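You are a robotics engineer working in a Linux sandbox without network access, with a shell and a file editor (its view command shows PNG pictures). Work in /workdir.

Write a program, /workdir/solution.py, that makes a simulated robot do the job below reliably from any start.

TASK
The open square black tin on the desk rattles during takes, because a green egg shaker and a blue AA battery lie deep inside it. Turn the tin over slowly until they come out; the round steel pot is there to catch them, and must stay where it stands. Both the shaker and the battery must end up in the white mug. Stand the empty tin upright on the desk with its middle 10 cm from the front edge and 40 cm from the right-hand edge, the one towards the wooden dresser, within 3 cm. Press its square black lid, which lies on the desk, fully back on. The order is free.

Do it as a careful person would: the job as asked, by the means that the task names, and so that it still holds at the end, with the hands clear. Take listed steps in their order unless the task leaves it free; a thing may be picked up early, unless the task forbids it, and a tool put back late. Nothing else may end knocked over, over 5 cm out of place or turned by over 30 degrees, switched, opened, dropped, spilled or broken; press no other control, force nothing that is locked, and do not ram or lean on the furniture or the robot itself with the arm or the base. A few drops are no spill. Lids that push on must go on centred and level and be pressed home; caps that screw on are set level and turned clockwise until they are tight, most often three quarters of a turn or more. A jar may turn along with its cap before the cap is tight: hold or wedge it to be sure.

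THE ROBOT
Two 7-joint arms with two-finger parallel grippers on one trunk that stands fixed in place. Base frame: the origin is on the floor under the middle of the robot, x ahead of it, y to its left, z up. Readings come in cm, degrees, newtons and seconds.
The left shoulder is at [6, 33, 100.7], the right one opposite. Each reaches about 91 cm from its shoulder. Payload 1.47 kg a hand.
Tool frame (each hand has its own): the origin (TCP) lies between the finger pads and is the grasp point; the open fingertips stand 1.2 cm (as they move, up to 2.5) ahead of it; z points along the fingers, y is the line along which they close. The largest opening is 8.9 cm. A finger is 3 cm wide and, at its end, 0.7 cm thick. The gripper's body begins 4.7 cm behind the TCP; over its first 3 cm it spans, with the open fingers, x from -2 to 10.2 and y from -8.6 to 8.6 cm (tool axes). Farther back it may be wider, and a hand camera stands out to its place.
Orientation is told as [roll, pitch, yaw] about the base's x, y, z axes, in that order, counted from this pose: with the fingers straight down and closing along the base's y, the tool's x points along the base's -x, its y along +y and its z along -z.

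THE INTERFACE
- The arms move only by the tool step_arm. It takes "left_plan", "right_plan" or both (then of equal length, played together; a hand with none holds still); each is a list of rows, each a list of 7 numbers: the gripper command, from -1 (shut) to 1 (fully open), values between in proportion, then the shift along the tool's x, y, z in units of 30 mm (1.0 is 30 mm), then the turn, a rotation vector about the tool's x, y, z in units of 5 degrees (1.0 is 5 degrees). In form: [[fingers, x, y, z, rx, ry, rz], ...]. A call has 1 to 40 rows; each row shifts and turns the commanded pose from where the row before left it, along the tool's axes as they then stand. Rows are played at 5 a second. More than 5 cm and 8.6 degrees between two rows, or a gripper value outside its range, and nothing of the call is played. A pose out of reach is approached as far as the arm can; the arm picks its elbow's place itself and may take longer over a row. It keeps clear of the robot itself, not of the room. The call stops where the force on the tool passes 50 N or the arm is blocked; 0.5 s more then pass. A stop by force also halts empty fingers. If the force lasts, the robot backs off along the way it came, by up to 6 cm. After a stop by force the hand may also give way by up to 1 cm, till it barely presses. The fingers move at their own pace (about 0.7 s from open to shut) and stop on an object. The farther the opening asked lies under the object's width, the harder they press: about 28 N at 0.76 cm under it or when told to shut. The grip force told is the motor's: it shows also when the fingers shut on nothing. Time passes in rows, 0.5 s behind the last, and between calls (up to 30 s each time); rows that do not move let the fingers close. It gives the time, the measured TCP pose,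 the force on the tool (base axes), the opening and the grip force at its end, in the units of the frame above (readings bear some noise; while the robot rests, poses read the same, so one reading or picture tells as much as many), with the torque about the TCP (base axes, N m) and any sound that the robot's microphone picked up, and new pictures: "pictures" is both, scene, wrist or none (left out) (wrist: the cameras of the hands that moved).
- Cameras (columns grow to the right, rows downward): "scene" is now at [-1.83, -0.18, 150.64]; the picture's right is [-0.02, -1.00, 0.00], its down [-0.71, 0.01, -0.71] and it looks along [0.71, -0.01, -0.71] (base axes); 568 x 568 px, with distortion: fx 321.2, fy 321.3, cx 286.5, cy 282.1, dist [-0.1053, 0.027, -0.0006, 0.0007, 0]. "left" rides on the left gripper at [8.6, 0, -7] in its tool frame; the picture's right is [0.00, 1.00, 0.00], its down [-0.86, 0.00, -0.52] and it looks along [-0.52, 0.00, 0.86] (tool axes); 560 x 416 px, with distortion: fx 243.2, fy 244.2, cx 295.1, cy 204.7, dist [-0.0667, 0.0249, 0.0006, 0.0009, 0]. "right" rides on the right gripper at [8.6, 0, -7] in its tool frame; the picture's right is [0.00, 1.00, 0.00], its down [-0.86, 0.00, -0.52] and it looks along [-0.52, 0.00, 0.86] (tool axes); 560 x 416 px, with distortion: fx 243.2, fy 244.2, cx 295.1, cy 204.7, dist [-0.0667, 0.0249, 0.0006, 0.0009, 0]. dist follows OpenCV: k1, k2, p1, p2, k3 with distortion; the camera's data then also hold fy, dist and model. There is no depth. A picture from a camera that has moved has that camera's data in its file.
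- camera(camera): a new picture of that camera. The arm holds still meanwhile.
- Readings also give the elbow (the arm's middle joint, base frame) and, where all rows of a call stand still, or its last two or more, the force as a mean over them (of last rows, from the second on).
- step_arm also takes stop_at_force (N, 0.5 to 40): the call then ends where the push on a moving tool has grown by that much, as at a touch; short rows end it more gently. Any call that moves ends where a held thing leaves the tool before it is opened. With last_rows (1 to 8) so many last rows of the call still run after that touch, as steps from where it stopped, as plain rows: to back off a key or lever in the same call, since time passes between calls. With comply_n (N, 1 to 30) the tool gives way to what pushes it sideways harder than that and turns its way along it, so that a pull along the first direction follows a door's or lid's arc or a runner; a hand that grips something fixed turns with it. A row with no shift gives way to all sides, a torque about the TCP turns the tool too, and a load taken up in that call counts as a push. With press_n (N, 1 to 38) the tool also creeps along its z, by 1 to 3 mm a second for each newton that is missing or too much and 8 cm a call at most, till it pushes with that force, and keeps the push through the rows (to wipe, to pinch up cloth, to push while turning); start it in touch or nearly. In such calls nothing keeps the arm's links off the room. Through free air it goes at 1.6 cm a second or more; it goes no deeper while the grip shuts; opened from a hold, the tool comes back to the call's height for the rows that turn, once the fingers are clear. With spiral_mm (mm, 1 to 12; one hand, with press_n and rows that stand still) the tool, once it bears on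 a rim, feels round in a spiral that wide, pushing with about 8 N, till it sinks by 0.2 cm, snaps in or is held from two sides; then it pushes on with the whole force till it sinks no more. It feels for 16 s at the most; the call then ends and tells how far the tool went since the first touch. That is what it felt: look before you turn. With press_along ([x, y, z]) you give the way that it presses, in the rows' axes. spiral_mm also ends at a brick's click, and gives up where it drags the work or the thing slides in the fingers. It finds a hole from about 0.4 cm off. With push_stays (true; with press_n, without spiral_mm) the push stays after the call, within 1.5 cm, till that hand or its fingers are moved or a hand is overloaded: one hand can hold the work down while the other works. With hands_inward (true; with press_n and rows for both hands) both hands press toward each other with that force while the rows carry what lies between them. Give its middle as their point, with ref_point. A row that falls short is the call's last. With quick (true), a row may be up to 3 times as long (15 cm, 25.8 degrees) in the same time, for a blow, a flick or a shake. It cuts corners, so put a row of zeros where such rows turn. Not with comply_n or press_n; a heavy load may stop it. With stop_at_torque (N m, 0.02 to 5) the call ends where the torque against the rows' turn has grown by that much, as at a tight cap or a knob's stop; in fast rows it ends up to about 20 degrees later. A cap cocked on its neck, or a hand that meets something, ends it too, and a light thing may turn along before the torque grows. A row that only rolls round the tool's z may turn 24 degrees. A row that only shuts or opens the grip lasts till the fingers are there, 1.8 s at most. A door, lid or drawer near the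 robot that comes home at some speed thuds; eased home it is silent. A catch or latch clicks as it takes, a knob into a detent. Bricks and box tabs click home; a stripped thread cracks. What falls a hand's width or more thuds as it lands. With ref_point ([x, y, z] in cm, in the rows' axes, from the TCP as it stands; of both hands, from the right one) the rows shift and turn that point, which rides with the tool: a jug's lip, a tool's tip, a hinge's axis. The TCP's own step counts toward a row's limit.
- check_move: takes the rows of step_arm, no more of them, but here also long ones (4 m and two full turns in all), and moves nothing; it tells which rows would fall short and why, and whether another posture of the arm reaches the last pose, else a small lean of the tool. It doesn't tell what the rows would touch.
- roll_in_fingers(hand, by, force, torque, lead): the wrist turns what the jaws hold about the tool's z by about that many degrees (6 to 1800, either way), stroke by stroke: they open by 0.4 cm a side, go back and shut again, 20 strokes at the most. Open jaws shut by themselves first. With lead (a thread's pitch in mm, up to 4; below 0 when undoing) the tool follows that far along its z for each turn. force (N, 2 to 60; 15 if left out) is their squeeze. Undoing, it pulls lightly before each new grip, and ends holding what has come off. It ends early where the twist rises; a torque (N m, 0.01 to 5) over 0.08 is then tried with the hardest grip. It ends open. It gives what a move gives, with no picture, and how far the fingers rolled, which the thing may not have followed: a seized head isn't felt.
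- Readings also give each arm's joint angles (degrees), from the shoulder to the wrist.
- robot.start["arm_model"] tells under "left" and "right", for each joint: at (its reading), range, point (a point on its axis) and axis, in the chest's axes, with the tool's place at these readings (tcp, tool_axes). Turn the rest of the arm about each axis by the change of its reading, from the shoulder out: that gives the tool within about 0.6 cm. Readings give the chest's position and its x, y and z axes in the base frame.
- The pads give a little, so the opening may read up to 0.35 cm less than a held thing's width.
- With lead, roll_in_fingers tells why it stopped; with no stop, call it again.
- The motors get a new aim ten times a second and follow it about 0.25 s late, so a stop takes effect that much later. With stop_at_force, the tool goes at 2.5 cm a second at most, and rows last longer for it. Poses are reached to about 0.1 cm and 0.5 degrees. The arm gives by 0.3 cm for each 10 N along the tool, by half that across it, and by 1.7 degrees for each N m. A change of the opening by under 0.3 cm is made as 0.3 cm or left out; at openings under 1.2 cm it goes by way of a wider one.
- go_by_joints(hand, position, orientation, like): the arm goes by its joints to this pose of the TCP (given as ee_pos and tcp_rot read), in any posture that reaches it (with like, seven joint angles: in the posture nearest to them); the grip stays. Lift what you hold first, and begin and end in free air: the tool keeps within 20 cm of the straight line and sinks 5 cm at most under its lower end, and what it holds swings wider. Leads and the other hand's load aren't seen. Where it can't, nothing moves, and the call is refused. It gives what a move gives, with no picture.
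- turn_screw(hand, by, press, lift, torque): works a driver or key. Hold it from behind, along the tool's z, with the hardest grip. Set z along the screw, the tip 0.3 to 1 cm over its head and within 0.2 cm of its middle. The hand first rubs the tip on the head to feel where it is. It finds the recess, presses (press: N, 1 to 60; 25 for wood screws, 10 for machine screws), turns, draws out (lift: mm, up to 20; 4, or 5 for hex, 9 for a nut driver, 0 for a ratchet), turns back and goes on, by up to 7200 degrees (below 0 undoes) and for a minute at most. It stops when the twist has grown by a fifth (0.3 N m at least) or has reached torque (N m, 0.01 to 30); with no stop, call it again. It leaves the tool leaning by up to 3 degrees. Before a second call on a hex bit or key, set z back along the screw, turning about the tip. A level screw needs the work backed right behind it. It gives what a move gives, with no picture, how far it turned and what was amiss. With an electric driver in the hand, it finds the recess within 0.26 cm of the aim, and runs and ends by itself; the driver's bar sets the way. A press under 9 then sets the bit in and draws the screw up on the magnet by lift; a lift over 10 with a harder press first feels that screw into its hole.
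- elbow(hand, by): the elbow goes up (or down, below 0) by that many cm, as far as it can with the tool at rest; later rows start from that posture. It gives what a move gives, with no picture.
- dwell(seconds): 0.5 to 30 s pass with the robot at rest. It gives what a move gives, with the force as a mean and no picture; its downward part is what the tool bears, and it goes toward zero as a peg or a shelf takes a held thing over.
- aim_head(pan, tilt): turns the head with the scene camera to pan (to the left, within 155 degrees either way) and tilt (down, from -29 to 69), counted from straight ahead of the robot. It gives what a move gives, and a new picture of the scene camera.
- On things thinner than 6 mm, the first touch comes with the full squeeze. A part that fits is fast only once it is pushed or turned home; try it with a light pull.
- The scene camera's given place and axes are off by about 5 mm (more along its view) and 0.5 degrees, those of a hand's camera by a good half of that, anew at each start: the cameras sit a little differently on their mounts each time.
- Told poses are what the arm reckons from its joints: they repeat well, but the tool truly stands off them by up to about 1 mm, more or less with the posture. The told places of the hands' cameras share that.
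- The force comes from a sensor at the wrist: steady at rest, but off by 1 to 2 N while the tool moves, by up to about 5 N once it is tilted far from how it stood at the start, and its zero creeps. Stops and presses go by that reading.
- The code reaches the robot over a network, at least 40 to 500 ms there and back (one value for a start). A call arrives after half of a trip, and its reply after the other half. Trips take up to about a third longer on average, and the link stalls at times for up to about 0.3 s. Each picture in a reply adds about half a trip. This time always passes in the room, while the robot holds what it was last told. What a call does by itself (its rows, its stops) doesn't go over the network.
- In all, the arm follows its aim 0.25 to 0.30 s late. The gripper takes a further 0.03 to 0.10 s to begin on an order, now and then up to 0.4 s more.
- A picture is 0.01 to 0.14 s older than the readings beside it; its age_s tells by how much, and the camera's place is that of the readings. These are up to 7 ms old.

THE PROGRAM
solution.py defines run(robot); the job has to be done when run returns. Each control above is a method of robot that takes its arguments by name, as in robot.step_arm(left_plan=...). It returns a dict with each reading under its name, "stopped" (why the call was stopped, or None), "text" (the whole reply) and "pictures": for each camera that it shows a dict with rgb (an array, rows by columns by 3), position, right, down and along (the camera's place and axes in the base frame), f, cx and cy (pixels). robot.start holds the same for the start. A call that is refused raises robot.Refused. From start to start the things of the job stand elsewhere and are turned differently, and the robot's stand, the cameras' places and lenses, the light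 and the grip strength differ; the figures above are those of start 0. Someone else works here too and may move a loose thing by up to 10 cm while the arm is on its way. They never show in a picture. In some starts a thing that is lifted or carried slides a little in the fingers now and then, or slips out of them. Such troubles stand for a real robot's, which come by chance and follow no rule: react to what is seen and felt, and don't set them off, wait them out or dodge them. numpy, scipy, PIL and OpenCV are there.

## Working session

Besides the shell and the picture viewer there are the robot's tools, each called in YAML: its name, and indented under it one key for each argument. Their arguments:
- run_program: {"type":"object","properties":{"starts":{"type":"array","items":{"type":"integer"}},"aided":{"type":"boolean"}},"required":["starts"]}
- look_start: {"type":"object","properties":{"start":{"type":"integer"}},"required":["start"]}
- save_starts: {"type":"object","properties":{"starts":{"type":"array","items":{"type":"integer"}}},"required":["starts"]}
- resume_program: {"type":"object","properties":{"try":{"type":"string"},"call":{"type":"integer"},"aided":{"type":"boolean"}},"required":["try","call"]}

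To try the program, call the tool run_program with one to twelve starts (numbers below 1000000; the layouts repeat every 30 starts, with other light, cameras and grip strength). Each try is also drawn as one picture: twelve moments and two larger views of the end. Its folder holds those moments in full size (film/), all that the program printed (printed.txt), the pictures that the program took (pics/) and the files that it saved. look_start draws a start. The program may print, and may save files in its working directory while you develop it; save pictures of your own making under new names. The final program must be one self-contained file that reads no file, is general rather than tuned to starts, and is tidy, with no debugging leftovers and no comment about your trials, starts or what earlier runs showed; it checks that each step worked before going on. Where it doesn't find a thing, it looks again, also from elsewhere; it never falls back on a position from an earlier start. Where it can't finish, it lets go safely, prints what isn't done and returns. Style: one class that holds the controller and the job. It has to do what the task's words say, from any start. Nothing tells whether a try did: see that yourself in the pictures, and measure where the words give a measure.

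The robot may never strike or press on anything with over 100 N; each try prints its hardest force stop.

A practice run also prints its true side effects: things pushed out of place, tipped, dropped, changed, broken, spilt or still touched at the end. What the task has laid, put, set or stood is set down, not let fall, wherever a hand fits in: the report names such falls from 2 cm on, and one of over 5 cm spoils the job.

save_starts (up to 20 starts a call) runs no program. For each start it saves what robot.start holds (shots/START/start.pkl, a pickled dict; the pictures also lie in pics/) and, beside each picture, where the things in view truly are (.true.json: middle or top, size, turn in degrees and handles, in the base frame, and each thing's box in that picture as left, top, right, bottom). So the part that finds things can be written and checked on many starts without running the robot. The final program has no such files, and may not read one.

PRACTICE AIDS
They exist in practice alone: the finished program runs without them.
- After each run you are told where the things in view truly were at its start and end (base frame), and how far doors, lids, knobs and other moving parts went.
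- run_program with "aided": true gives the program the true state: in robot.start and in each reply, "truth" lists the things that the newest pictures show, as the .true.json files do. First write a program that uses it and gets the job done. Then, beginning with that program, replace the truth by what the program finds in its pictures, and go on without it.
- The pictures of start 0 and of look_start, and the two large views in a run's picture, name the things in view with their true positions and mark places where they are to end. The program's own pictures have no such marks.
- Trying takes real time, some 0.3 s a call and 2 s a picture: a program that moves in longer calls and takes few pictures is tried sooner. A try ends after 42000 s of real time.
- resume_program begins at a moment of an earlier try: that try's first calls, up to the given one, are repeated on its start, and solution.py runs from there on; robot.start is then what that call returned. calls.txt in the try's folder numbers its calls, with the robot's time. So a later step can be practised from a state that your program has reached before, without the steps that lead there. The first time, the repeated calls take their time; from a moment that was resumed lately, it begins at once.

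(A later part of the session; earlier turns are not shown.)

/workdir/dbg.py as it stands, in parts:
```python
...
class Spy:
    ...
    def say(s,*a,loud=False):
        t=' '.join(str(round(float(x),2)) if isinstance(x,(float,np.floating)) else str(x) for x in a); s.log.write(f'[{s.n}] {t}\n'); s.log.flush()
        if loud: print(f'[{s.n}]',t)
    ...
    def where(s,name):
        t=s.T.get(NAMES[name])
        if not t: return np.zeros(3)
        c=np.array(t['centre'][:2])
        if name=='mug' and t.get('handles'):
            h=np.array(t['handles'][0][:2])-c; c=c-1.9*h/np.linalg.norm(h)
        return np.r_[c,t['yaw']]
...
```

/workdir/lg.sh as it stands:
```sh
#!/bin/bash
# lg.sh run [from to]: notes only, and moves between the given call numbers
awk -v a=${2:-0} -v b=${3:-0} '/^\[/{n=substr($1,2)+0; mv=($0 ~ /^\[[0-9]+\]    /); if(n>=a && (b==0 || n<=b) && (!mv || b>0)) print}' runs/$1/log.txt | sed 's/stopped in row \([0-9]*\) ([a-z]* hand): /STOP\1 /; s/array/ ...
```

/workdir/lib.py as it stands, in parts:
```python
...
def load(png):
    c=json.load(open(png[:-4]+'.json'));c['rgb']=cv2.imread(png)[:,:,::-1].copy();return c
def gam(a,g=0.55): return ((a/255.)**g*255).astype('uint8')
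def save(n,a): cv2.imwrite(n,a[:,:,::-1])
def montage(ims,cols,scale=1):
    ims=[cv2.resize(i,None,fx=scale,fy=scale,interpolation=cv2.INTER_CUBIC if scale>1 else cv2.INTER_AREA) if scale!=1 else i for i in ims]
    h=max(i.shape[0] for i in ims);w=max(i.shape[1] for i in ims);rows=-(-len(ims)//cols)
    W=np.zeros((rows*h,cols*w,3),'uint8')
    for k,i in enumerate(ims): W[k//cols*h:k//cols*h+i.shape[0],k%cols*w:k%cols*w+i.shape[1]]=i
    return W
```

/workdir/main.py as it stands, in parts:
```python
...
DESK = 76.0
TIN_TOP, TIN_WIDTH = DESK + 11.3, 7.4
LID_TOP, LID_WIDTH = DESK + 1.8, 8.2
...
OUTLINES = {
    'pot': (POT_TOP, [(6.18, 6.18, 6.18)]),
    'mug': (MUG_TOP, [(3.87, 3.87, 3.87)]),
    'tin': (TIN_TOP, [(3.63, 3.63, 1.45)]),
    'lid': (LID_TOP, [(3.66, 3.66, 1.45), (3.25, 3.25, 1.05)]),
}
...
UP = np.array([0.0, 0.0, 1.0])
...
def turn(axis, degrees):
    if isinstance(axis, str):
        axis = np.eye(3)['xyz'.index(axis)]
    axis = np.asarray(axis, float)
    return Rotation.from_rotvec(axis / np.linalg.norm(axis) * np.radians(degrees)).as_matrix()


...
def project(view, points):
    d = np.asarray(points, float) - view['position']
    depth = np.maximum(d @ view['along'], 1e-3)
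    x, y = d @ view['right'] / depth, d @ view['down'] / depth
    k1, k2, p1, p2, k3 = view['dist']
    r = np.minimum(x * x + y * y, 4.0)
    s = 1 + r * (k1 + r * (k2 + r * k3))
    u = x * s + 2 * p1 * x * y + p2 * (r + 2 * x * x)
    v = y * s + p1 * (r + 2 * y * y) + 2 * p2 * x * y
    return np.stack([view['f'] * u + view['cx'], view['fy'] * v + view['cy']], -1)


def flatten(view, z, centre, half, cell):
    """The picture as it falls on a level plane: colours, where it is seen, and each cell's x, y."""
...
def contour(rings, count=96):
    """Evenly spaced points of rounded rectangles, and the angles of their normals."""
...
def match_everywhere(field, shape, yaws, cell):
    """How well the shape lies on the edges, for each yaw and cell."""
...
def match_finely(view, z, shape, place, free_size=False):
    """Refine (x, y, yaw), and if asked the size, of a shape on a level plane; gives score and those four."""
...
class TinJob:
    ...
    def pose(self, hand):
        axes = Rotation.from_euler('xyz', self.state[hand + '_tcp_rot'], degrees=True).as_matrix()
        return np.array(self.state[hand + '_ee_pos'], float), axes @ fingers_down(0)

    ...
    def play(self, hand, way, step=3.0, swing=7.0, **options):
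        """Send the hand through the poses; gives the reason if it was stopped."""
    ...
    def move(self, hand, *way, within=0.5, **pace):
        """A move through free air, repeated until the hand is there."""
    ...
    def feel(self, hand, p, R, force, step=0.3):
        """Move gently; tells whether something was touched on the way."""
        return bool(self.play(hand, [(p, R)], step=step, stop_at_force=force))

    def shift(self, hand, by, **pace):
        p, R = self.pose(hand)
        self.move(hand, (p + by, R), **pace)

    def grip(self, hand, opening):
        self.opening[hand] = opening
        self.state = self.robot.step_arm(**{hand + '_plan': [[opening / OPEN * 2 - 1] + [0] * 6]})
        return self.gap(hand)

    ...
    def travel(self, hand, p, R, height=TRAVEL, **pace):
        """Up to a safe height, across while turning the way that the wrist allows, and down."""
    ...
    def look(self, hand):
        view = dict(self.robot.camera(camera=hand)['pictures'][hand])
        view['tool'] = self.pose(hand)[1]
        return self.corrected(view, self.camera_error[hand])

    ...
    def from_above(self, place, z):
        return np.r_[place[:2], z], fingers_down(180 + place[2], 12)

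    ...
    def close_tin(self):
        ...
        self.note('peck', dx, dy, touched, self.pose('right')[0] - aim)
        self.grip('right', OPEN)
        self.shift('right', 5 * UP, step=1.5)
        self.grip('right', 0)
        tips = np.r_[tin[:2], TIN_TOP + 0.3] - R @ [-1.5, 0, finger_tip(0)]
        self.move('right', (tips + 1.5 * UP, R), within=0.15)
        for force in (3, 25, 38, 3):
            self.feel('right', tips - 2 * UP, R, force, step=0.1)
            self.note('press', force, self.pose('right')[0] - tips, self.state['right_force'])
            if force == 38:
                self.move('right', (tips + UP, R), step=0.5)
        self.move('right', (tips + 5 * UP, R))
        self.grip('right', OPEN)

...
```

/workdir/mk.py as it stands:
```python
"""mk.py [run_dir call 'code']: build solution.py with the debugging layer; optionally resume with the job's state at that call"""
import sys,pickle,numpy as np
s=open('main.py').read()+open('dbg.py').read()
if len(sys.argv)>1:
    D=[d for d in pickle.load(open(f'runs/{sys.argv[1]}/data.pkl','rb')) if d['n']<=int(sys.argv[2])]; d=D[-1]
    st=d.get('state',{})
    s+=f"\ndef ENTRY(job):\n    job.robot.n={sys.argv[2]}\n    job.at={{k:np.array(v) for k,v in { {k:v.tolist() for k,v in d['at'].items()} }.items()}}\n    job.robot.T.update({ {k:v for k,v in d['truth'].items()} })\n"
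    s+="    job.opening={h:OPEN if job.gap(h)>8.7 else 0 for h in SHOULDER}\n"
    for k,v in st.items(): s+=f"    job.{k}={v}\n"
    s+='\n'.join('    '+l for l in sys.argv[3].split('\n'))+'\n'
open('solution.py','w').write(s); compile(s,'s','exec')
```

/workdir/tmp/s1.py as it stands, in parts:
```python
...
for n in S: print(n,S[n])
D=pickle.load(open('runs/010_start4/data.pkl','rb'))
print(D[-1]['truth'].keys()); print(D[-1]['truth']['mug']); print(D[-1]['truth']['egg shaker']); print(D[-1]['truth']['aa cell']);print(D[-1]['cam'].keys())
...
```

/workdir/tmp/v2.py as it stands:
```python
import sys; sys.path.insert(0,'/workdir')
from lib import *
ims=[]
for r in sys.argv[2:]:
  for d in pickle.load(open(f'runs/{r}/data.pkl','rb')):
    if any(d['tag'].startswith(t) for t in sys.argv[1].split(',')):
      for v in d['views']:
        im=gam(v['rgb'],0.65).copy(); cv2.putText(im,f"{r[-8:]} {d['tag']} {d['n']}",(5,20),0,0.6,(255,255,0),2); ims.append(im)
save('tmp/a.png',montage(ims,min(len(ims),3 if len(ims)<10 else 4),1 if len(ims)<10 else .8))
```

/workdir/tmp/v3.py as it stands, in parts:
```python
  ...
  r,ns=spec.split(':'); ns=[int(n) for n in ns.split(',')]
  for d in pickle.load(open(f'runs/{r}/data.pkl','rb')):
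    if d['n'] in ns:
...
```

View /workdir/tmp/a.png

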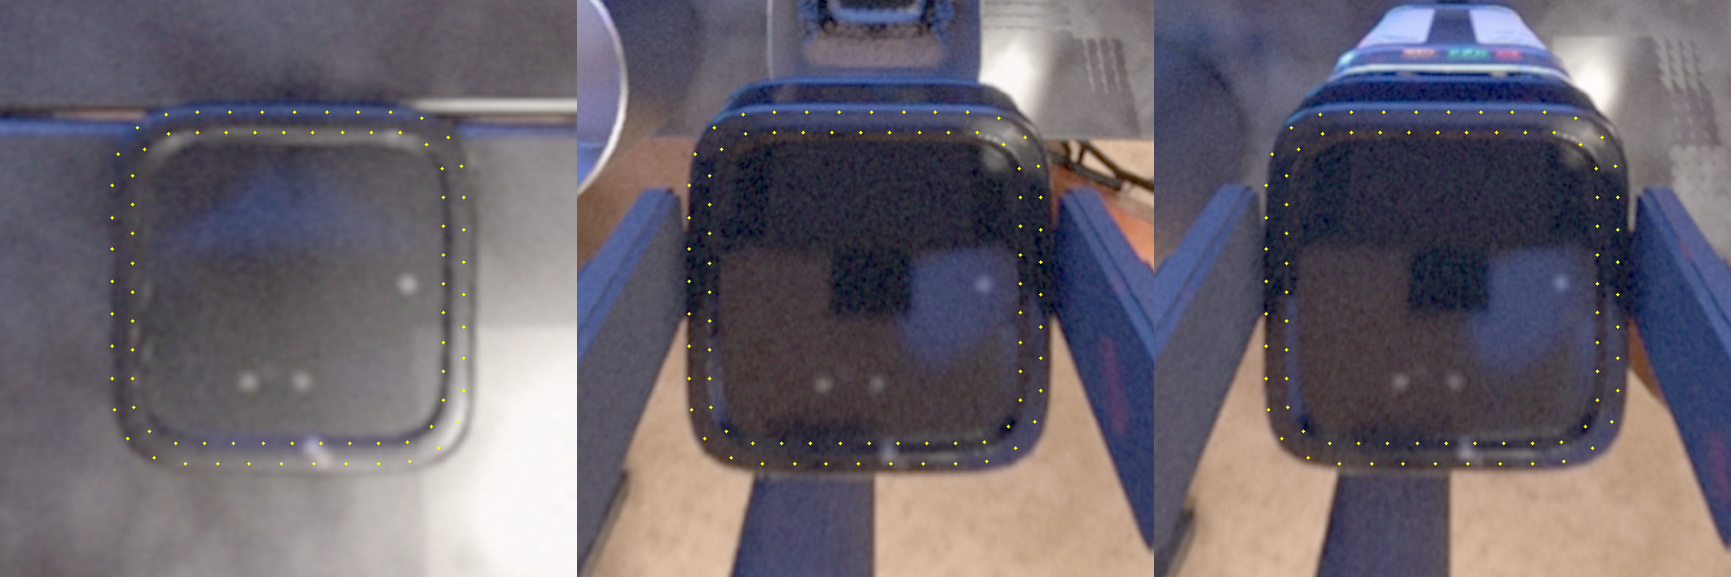

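```bash
cd /workdir && python - <<'E'
import pickle
D=pickle.load(open('runs/014_start3/data.pkl','rb'))
print(D[-1]['truth']['lid'],D[-1]['truth']['tea tin'])
E
cat > tmp/x1.py <<'E'
S=job.robot
job.at['tin']=np.array([70.95,-8.13,0.])
job.at['lid']=np.array([73.,-23.9,0.])
grip_z=LID_TOP+0.45
p,R=job.from_above(job.at['lid'],grip_z)
job.travel('right',p+5*UP,R,within=0.12); job.feel('right',p,R,3,step=0.5); job.grip('right',0)
job.shift('right',2*UP,step=0.7)
b=np.array([0,0,DESK-grip_z])
def lidpose(c,tilt=0):
    T=turn([1,-1,0],tilt)
    return c-T@b,T@R
def rep(tag):
    job.look('right'); S.say(tag,S.where('lid')-S.where('tin'),'tin',S.where('tin'),S.T['tea tin']['tilt'],'lid z',S.T['lid']['centre'][2],S.T['lid']['tilt'],'tcp',job.pose('right')[0],job.state['right_force'])
c0=np.r_[job.at['tin'][:2],TIN_TOP]
job.travel('right',*lidpose(c0+2*UP),height=93,step=2)
rep('over')
for e in ([0,0],[0.25,0],[-0.25,0.2],[0.2,-0.25],[-0.25,-0.25],[0.25,0.25]):
    c=np.r_[S.where('tin')[:2]+[0,-0.1]+e,TIN_TOP]
    d=np.array([1,1,0.])
    job.move('right',lidpose(c-0.55*d+1.4*UP,6),step=1,swing=3,within=0.15)
    job.feel('right',*lidpose(c-0.55*d-0.5*UP,6),2,step=0.1)
    rep(f'{e} touch')
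    here,axes=job.pose('right'); z=(here+axes@R.T@b)[2]-TIN_TOP+0.1
    job.move('right',lidpose(c+0.4*d+z*UP,6),step=0.2)
    rep('slid')
    job.play('right',[lidpose(c+0.4*d-0.55*UP,0)],step=0.1,swing=0.6,stop_at_force=5)
    rep('level')
    job.feel('right',*lidpose(c+0.4*d-0.8*UP,0),5,step=0.1)
    rep('down')
    job.move('right',lidpose(c+0.2*d+1.5*UP),step=0.4)
    rep('up')
E
python mk.py 014_start3 224 "$(cat tmp/x1.py)"
```

```text
{'name': 'lid', 'centre': [70.3, -8.0, 88.8], 'size': [8.2, 8.2, 1.8], 'yaw': -90.0, 'tilt': 0, 'foot_top_z': [87.9, 89.7], 'free': False, 'n': 279} {'name': 'tea tin', 'centre': [70.8, -8.1, 81.6], 'size': [7.4, 7.4, 11.3], 'yaw': -90.0, 'tilt': 0, 'foot_top_z': [76.0, 87.3], 'free': False, 'n': 279}
```

resume_program:
  try: "014_start3"
  call: 224
  aided: true

```text
start 3: the program ran to its end; ended at 564 s after 73 calls; force stops 0; side effects: tea tin/cap is still touched; picture: runs/015_start3/film.png
truly, at the start (base frame, cm): tea tin middle [72.0, -12.0, 81.6], turned -90.0 degrees; cleaning tank middle [66.8, 8.7, 79.8], turned 111.0 degrees; desk top top [69.5, 8.5, 76.0], turned -90.0 degrees; mug middle [66.7, 25.6, 80.7], turned -91.0 degrees; acoustic guitar d string tuning peg middle [47.9, -40.3, 112.4], turned to 0.0 degrees (shut -720.0, open 720.0); acoustic guitar a string tuning peg middle [46.9, -39.9, 108.4], turned to 0.0 degrees (shut -720.0, open 720.0); acoustic guitar low e tuning peg middle [46.0, -39.4, 104.5], turned to 0.0 degrees (shut -720.0, open 720.0); acoustic guitar g string tuning peg middle [43.5, -50.8, 112.3], turned to -0.0 degrees (shut -720.0, open 720.0); acoustic guitar b string tuning peg middle [42.5, -50.4, 108.4], turned to -0.0 degrees (shut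 -720.0, open 720.0); acoustic guitar high e tuning peg middle [41.6, -49.9, 104.4], turned to -0.0 degrees (shut -720.0, open 720.0)
truly, at the end (base frame, cm): tea tin middle [72.5, -5.8, 81.6], turned -90.0 degrees; cleaning tank middle [66.7, 8.8, 79.8], turned 111.0 degrees; desk top top [69.5, 8.5, 76.0], turned -90.0 degrees; mug middle [66.6, 25.8, 80.7], turned -91.0 degrees; lid middle [72.3, -5.8, 89.7], turned -90.0 degrees; fader controller play button middle [86.1, -9.0, 79.8], slid to -0.0 (shut 0.0, open 0.2); fader controller rewind button middle [86.8, -5.6, 79.9], slid to -0.0 (shut 0.0, open 0.2); click fader middle [85.5, 0.9, 80.2], slid to -0.0 (shut 0.0, open 10.0); fader controller record button middle [87.2, -12.1, 79.9], slid to -0.0 (shut 0.0, open 0.2); fader controller stop button middle [90.7, -7.5, 80.3], slid to -0.0 (shut 0.0, open 0.2); fader controller marker button middle [90.8, -11.2, 80.3], slid to -0.0 (shut 0.0, open 0.2); master fader middle [92.8, -1.3, 80.9], slid to 7.2 (shut 0.0, open 10.0); echo fader middle [91.4, 3.6, 80.8], slid to 6.0 (shut 0.0, open 10.0); bass fader middle [89.8, 8.4, 80.7], slid to 4.5 (shut 0.0, open 10.0); drums fader middle [92.3, 6.1, 80.9], slid to 7.0 (shut 0.0, open 10.0); keys fader middle [90.2, 10.9, 80.7], slid to 5.0 (shut 0.0, open 10.0)
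truly, parts that move: acoustic guitar d string tuning peg turns from -720 (shut) to 720 (open) degrees: 0 at the start, 0 to 0 on the way, 0 at the end; acoustic guitar a string tuning peg turns from -720 (shut) to 720 (open) degrees: 0 at the start, 0 to 0 on the way, 0 at the end; acoustic guitar low e tuning peg turns from -720 (shut) to 720 (open) degrees: 0 at the start, 0 to 0 on the way, 0 at the end; acoustic guitar g string tuning peg turns from -720 (shut) to 720 (open) degrees: -0 at the start, -0 to -0 on the way, -0 at the end; acoustic guitar b string tuning peg turns from -720 (shut) to 720 (open) degrees: -0 at the start, -0 to -0 on the way, -0 at the end; acoustic guitar high e tuning peg turns from -720 (shut) to 720 (open) degrees: -0 at the start, -0 to -0 on the way, -0 at the end; click fader slides from 0 (shut) to 100 (open) mm: -0 at the start, -0 to -0 on the way, -0 at the end; bass fader slides from 0 (shut) to 100 (open) mm: 45 at the start, 45 to 45 on the way, 45 at the end
```

```bash
cd /workdir && ./lg.sh 015_start3 224; grep -h heard runs/015_start3/log.txt | cut -c1-50,140-300
```

```text
[231] over [0. 0. 0.] tin [ 70.9 -8.1 -90. ] 0 lid z 90.2 0 tcp [70.99 -8.23 91.52] [0.3, -0.1, 0.7]
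[234] [0, 0] touch [-0.7 -0.6 0. ] tin [ 70.9 -8.1 -90. ] 0 lid z 88.1 6 tcp [70.25 -8.94 89.49] [-0.3, 0.1, 1.4]
[236] slid [0. 0. 0.] tin [ 71.1 -7.8 -90. ] 0 lid z 88.2 6 tcp [71.11 -8. 89.56] [-0.4, -0.5, 0.2]
[238] level [0. 0. 0.] tin [ 71.1 -7.7 -90. ] 0 lid z 87.7 0 tcp [71.26 -7.79 89. ] [0.1, 0.1, 0.2]
[240] down [0. 0. 0.] tin [ 71.1 -7.7 -90. ] 0 lid z 87.5 0 tcp [71.25 -7.79 88.8 ] [0.1, 0.0, 0.4]
[242] up [-0.1 -0.1 0. ] tin [ 71.1 -7.7 -90. ] 0 lid z 89.7 0 tcp [71.18 -7.94 91.07] [0.2, 0.1, 0.2]
[245] [0.25, 0] touch [-0.5 -0.5 0. ] tin [ 71.1 -7.8 -90. ] 0 lid z 88.2 6 tcp [70.6 -8.58 89.48] [-0.1, 0.1, 1.1]
[247] slid [0. 0.1 0. ] tin [ 71.5 -7.4 -90. ] 0 lid z 88.2 6 tcp [71.51 -7.62 89.54] [-0.1, -0.4, 0.2]
[249] level [0. 0.1 0. ] tin [ 71.6 -7.2 -90. ] 0 lid z 87.8 0 tcp [71.78 -7.3 89.05] [0.3, 0.2, 0.4]
[251] down [0.1 0. 0. ] tin [ 71.6 -7.2 -90. ] 0 lid z 87.5 0 tcp [71.79 -7.38 88.8 ] [0.1, 0.0, 0.3]
[253] up [-0.2 -0.3 0. ] tin [ 71.6 -7.2 -90. ] 0 lid z 89.7 0 tcp [71.53 -7.64 91.06] [0.2, 0.1, 0.2]
[256] [-0.25, 0.2] touch [-0.9 -0.4 0. ] tin [ 71.6 -7.2 -90. ] 0 lid z 88.2 6 tcp [70.69 -7.86 89.51] [0.5, 0.0, 1.1]
[258] slid [-0.2 0. -1. ] tin [ 71.7 -6.6 -89. ] 0 lid z 88.3 6 tcp [71.58 -6.84 89.64] [-0.3, -0.7, 0.3]
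[260] level [-0.1 0. 0. ] tin [ 71.6 -6.6 -90. ] 0 lid z 88.1 0 tcp [71.64 -6.83 89.43] [0.5, 0.1, 0.3]
[262] down [0. 0. 0.] tin [ 71.6 -6.6 -90. ] 0 lid z 87.4 0 tcp [71.78 -6.68 88.71] [0.2, 0.1, 0.4]
[264] up [-0.2 -0.1 0. ] tin [ 71.6 -6.7 -90. ] 0 lid z 89.8 1 tcp [71.53 -6.86 91.05] [0.4, 0.2, 0.2]
[267] [0.2, -0.25] touch [-0.6 -0.9 0. ] tin [ 71.6 -6.6 -90. ] 0 lid z 88.1 6 tcp [71.05 -7.67 89.46] [0.5, 0.1, 1.0]
[269] slid [0. 0. 0.] tin [ 72. -6.6 -90. ] 0 lid z 88.3 6 tcp [72.02 -6.84 89.57] [-0.2, 0.0, 0.2]
[271] level [0.1 0. 0. ] tin [ 72. -6.5 -90. ] 0 lid z 87.7 0 tcp [72.19 -6.65 89.05] [0.3, 0.2, 0.3]
[273] down [0.1 0. 0. ] tin [ 72. -6.5 -90. ] 0 lid z 87.4 0 tcp [72.18 -6.62 88.75] [0.2, 0.1, 0.3]
[275] up [-0.1 -0.2 0. ] tin [ 72. -6.5 -90. ] 0 lid z 89.7 0 tcp [71.99 -6.86 91.03] [0.2, 0.2, 0.1]
[278] [-0.25, -0.25] touch [-1. -0.9 0. ] tin [ 72. -6.5 -90. ] 0 lid z 88.1 6 tcp [71. -7.6 89.45] [0.5, 0.3, 1.0]
[280] slid [0. 0.1 0. ] tin [ 72. -6.5 -90. ] 0 lid z 88.2 6 tcp [72.05 -6.67 89.51] [-0.4, -0.4, 0.1]
[282] level [0. 0.1 0. ] tin [ 72. -6.4 -90. ] 0 lid z 87.7 0 tcp [72.18 -6.43 89.05] [0.3, 0.1, 0.5]
[284] down [0. 0.1 0. ] tin [ 72. -6.4 -90. ] 0 lid z 87.3 0 tcp [72.15 -6.42 88.65] [0.2, 0.0, 0.5]
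[286] up [-0.2 -0.1 0. ] tin [ 72. -6.4 -90. ] 0 lid z 89.8 0 tcp [71.94 -6.64 91.12] [0.2, 0.1, 0.2]
[289] [0.25, 0.25] touch [-0.4 -0.4 0. ] tin [ 72. -6.4 -90. ] 0 lid z 88.2 6 tcp [71.62 -6.98 89.52] [-0.1, 0.2, 1.2]
[291] slid [0. 0. 0.] tin [ 72.4 -5.9 -90. ] 0 lid z 88.3 6 tcp [72.44 -6.09 89.59] [-0.1, -0.1, 0.6]
[293] level [0.1 0.1 0. ] tin [ 72.4 -5.8 -90. ] 0 lid z 87.7 0 tcp [72.64 -5.87 88.99] [0.2, 0.0, 0.4]
[295] down [0.1 0.1 0. ] tin [ 72.5 -5.8 -90. ] 0 lid z 87.5 0 tcp [72.69 -5.84 88.83] [0.2, 0.2, 0.3]
[297] up [-0.2 0. 0. ] tin [ 72.5 -5.8 -90. ] 0 lid z 89.7 0 tcp [72.44 -5.96 91.08] [0.1, 0.1, 0.4]
```

```bash
cd /workdir && grep -h "release" runs/01[1-4]*/log.txt; cat > tmp/l2.py <<'E'
import sys,glob; sys.path.insert(0,'/workdir')
from lib import *
import main as M
np.set_printoptions(precision=2,suppress=True,linewidth=200)
V=[]
for r in ['010_start1','010_start2','010_start4','010_start19']:
    for d in pickle.load(open(f'runs/{r}/data.pkl','rb')):
        t=d['truth']; 
        t=t.get('lid') if isinstance(t,dict) else next((x for x in t if x['name']=='lid'),None)
        if t and d['tag'].startswith('lid'): V.append((r[4:]+' '+d['tag'],d['cam'],np.array(t['centre'])))
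for r in ['013_start1','013_start7','014_start7','014_start19','014_start3']:
    for d in pickle.load(open(f'runs/{r}/data.pkl','rb')):
        t=d['truth'].get('lid')
        if t and t['centre'][2]<77.2 and d['tag'] in('see lid','desk'): V.append((r[4:]+' '+d['tag']+str(d['n']),d['views'][0],np.array(t['centre'])))
pickle.dump(V,open('tmp/lidviews.pkl','wb'))
ims=[]
for n,v,c in V:
    im,seen,g=M.flatten(v,77.8,c[:2],6,0.06); im=gam(np.clip(im,0,255),0.5)[::-1,::-1].copy()
    cv2.putText(im,n,(2,12),0,0.4,(255,255,0),1); cv2.putText(im,str(np.round(v['position']-c).astype(int)),(2,195),0,0.4,(255,255,0),1); ims.append(im)
print(len(ims)); save('tmp/a.png',montage(ims,8))
E
python tmp/l2.py
```

```text
[99] release shaker 87.88
[72] release shaker 87.15
[101] release shaker 83.9 5.46
[92] release shaker 87.16 2.33
[204] release battery 84.01 4.54
[89] release shaker 87.1 2.42
[127] release battery 83.95 4.56
29
```

View /workdir/tmp/a.png

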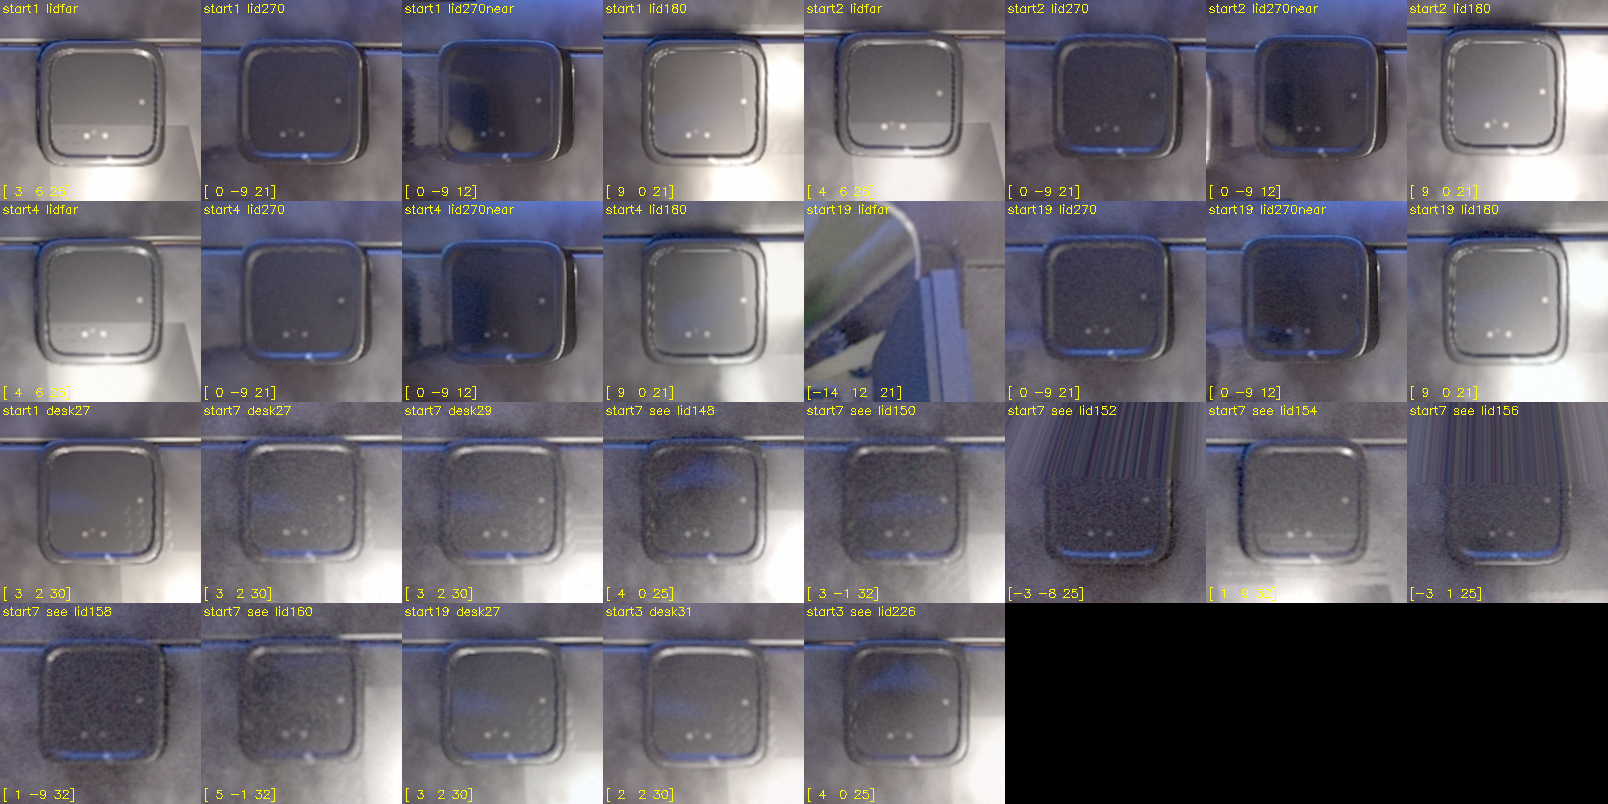

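```bash
cd /workdir && cat > tmp/l3.py <<'E'
import sys,glob; sys.path.insert(0,'/workdir')
from lib import *
import main as M
from scipy import ndimage
np.set_printoptions(precision=2,suppress=True,linewidth=200)
V=[x for x in pickle.load(open('tmp/lidviews.pkl','rb')) if not any(k in x[0] for k in('19 lidfar','152','156'))]
def ef(image, seen, spread,sig):
    a, b = np.gradient(cv2.GaussianBlur(np.sqrt(image + 8), (0, 0), sig), axis=(0, 1))
    power = (a * a + b * b).sum(-1)
    grain = 3 * np.median(power[seen]) + 1e-6
    field = np.dstack([(a * a - b * b).sum(-1), (2 * a * b).sum(-1)]) * (seen / (power + grain))[..., None]
    return cv2.GaussianBlur(field.astype(np.float32), (0, 0), spread)
# radial profile
for sig in(0.9,1.6):
  P=[]
  for n,v,c in V:
    im,seen,g=M.flatten(v,77.8,c[:2],8,0.06); f=ef(im,seen,1.2,sig); row=[]
    sc=M.match_everywhere(f,M.contour(M.OUTLINES['lid'][1]),[0],0.06)[0][120:147,120:147]; i,j=np.unravel_index(sc.argmax(),sc.shape); i+=120;j+=120
    for h in np.arange(2.9,4.3,0.1):
        row.append(M.match_everywhere(f,M.contour([(h,h,h-2.25)]),[0],0.06)[0][i,j])
    P.append(row)
  print(sig,np.arange(2.9,4.3,0.1)); print(np.mean(P,0))
for rings in([(3.66,3.66,1.45),(3.25,3.25,1.05)],[(3.75,3.75,1.5),(3.25,3.25,1.05)],[(3.8,3.8,1.55),(3.2,3.2,1.0)],[(3.75,3.75,1.5),(3.5,3.5,1.25),(3.2,3.2,1.0)]):
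 for cell,sig,spread in((0.2,0.9,0.8),(0.12,0.9,1),(0.12,1.2,1),(0.06,0.9,1.8),(0.06,1.6,1.8)):
  T=[];F=[];E=[]
  for n,v,c in V:
    im,seen,g=M.flatten(v,77.8,c[:2]+[-3,-3],(10,12),cell); sc=M.match_everywhere(ef(im,seen,spread,sig),M.contour(rings),[0,15,30,45,-30,-15],cell)
    d=np.linalg.norm(g-c[:2],axis=-1); T.append(sc[0][d<0.9].max()); F.append(sc[:,d>1.5].max()); E.append(g[d<0.9][sc[0][d<0.9].argmax()]-c[:2])
  T,F,E=map(np.array,(T,F,E)); print([r[0] for r in rings],cell,sig,'true',T.min().round(2),T.mean().round(2),'false',F.mean().round(2),F.max().round(2),'ratio',(T/F).min().round(2),(T/F).mean().round(2),'err',E[-11:].mean(0),E[-11:].std(0))
E
python tmp/l3.py
```

```text
0.9 [2.9 3.  3.1 3.2 3.3 3.4 3.5 3.6 3.7 3.8 3.9 4.  4.1 4.2]
[0.25 0.34 0.49 0.56 0.57 0.51 0.53 0.59 0.51 0.43 0.34 0.28 0.22 0.12]
1.6 [2.9 3.  3.1 3.2 3.3 3.4 3.5 3.6 3.7 3.8 3.9 4.  4.1 4.2]
[0.22 0.3  0.49 0.58 0.58 0.51 0.54 0.61 0.5  0.4  0.33 0.33 0.29 0.2 ]
[3.66, 3.25] 0.2 0.9 true 0.32 0.41 false 0.39 0.57 ratio 0.74 1.09 err [ 0.   -0.09] [0.15 0.18]
[3.66, 3.25] 0.12 0.9 true 0.41 0.52 false 0.37 0.52 ratio 0.89 1.44 err [-0.    0.15] [0.19 0.14]
[3.66, 3.25] 0.12 1.2 true 0.4 0.49 false 0.39 0.56 ratio 0.82 1.31 err [0.03 0.04] [0.19 0.22]
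[3.66, 3.25] 0.06 0.9 true 0.35 0.55 false 0.34 0.46 ratio 1.16 1.62 err [-0.01  0.  ] [0.2  0.18]
[3.66, 3.25] 0.06 1.6 true 0.4 0.55 false 0.36 0.47 ratio 1.03 1.54 err [0.06 0.09] [0.23 0.22]
[3.75, 3.25] 0.2 0.9 true 0.3 0.39 false 0.37 0.55 ratio 0.77 1.13 err [0.09 0.02] [0.23 0.13]
[3.75, 3.25] 0.12 0.9 true 0.38 0.5 false 0.35 0.48 ratio 0.99 1.43 err [-0.1  -0.03] [0.16 0.15]
[3.75, 3.25] 0.12 1.2 true 0.39 0.47 false 0.37 0.52 ratio 0.93 1.31 err [-0.04  0.02] [0.21 0.18]
[3.75, 3.25] 0.06 0.9 true 0.36 0.54 false 0.33 0.44 ratio 1.21 1.63 err [-0.03 -0.05] [0.14 0.05]
[3.75, 3.25] 0.06 1.6 true 0.38 0.53 false 0.35 0.45 ratio 1.06 1.53 err [-0.1  -0.04] [0.14 0.14]
[3.8, 3.2] 0.2 0.9 true 0.3 0.39 false 0.36 0.54 ratio 0.79 1.14 err [0.13 0.07] [0.26 0.18]
[3.8, 3.2] 0.12 0.9 true 0.37 0.49 false 0.34 0.44 ratio 1.07 1.45 err [-0.08 -0.  ] [0.21 0.13]
[3.8, 3.2] 0.12 1.2 true 0.38 0.46 false 0.35 0.49 ratio 0.93 1.34 err [-0.12 -0.01] [0.2  0.13]
[3.8, 3.2] 0.06 0.9 true 0.33 0.51 false 0.32 0.4 ratio 1.25 1.61 err [-0.01 -0.05] [0.17 0.05]
[3.8, 3.2] 0.06 1.6 true 0.38 0.51 false 0.34 0.42 ratio 1.15 1.52 err [-0.05 -0.05] [0.19 0.09]
[3.75, 3.5, 3.2] 0.2 0.9 true 0.31 0.4 false 0.38 0.57 ratio 0.75 1.09 err [ 0.11 -0.11] [0.13 0.16]
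[3.75, 3.5, 3.2] 0.12 0.9 true 0.4 0.5 false 0.36 0.51 ratio 0.9 1.43 err [0.02 0.13] [0.12 0.15]
[3.75, 3.5, 3.2] 0.12 1.2 true 0.4 0.47 false 0.38 0.54 ratio 0.84 1.3 err [0.07 0.09] [0.11 0.15]
[3.75, 3.5, 3.2] 0.06 0.9 true 0.34 0.53 false 0.33 0.45 ratio 1.16 1.64 err [-0.02 -0.01] [0.15 0.14]
[3.75, 3.5, 3.2] 0.06 1.6 true 0.38 0.53 false 0.35 0.46 ratio 1.01 1.53 err [-0.01  0.05] [0.16 0.15]
```

```bash
cd /workdir && sed -n 322,338p main.py; cat > tmp/l4.py <<'E'
import sys; sys.path.insert(0,'/workdir')
from lib import *
import main as M
np.set_printoptions(precision=2,suppress=True)
D=pickle.load(open('runs/014_start3/data.pkl','rb'))
for rings in ([(3.75,3.75,1.5),(3.25,3.25,1.05)],[(3.85,3.85,1.6),(3.25,3.25,1.05)],[(3.85,3.85,1.6)],[(3.8,3.8,1.55),(3.2,3.2,1.0)]):
  print(rings)
  for d in D:
    if d['tag'] in('lid held','lid over') and d['n']<255:
        v=d['views'][0]; t=d['truth']['lid']; c=np.array(t['centre']); z=d['pose']['right'][0][2]-0.5
        s,p=M.match_finely(v,z,M.contour(rings),np.r_[c[:2],0])
        print(' ',d['tag'],round(s,2),(p-np.r_[c[:2],0,0])[:3], (p[:2]-d['pose']['right'][0][:2]))
E
python tmp/l4.py; python tmp/v2.py held 014_start3 014_start7
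```

```text
    def change_posture(self, p, R, like):
        angles = Rotation.from_matrix(R @ fingers_down(0)).as_euler('xyz', degrees=True)
        self.state = self.robot.go_by_joints(hand='right', position=[float(v) for v in p],
                                             orientation=[float(v) for v in angles], like=like)
        self.move('right', (p, R))

    def park(self, hand):
        spot = [46.0, 40.0, 104.0] if hand == 'left' else [46.0, self.goal[1] - 11, 104.0]
        self.travel(hand, np.array(spot), fingers_down(180))

    # ---- seeing ----

    def look(self, hand):
        view = dict(self.robot.camera(camera=hand)['pictures'][hand])
        view['tool'] = self.pose(hand)[1]
        return self.corrected(view, self.camera_error[hand])

[(3.75, 3.75, 1.5), (3.25, 3.25, 1.05)]
  lid held 0.43 [-0.03 -0.04 -0.57] [-0.26  0.07]
  lid over 0.46 [ 0.   -0.06 -0.99] [-0.28  0.08]
  lid over 0.44 [-0.08 -0.06 -0.9 ] [-0.29  0.09]
  lid over 0.44 [-0.02 -0.02 -0.67] [-0.22  0.1 ]
[(3.85, 3.85, 1.6), (3.25, 3.25, 1.05)]
  lid held 0.41 [ 0.   -0.05 -1.23] [-0.23  0.06]
  lid over 0.44 [ 0.04 -0.06 -1.09] [-0.24  0.08]
  lid over 0.43 [-0.04 -0.07 -1.18] [-0.25  0.08]
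  lid over 0.41 [ 0.02 -0.01 -0.48] [-0.18  0.11]
[(3.85, 3.85, 1.6)]
  lid held 0.58 [ 0.02 -0.08 -0.52] [-0.21  0.03]
  lid over 0.59 [ 0.06 -0.09 -0.55] [-0.22  0.05]
  lid over 0.59 [-0.03 -0.11 -0.55] [-0.24  0.04]
  lid over 0.56 [ 0.01 -0.07  0.  ] [-0.19  0.05]
[(3.8, 3.8, 1.55), (3.2, 3.2, 1.0)]
  lid held 0.43 [-0.01 -0.06 -0.88] [-0.24  0.05]
  lid over 0.45 [ 0.02 -0.06 -1.13] [-0.26  0.08]
  lid over 0.44 [-0.05 -0.07 -1.02] [-0.26  0.08]
  lid over 0.43 [ 0.   -0.03 -1.21] [-0.2   0.09]
```

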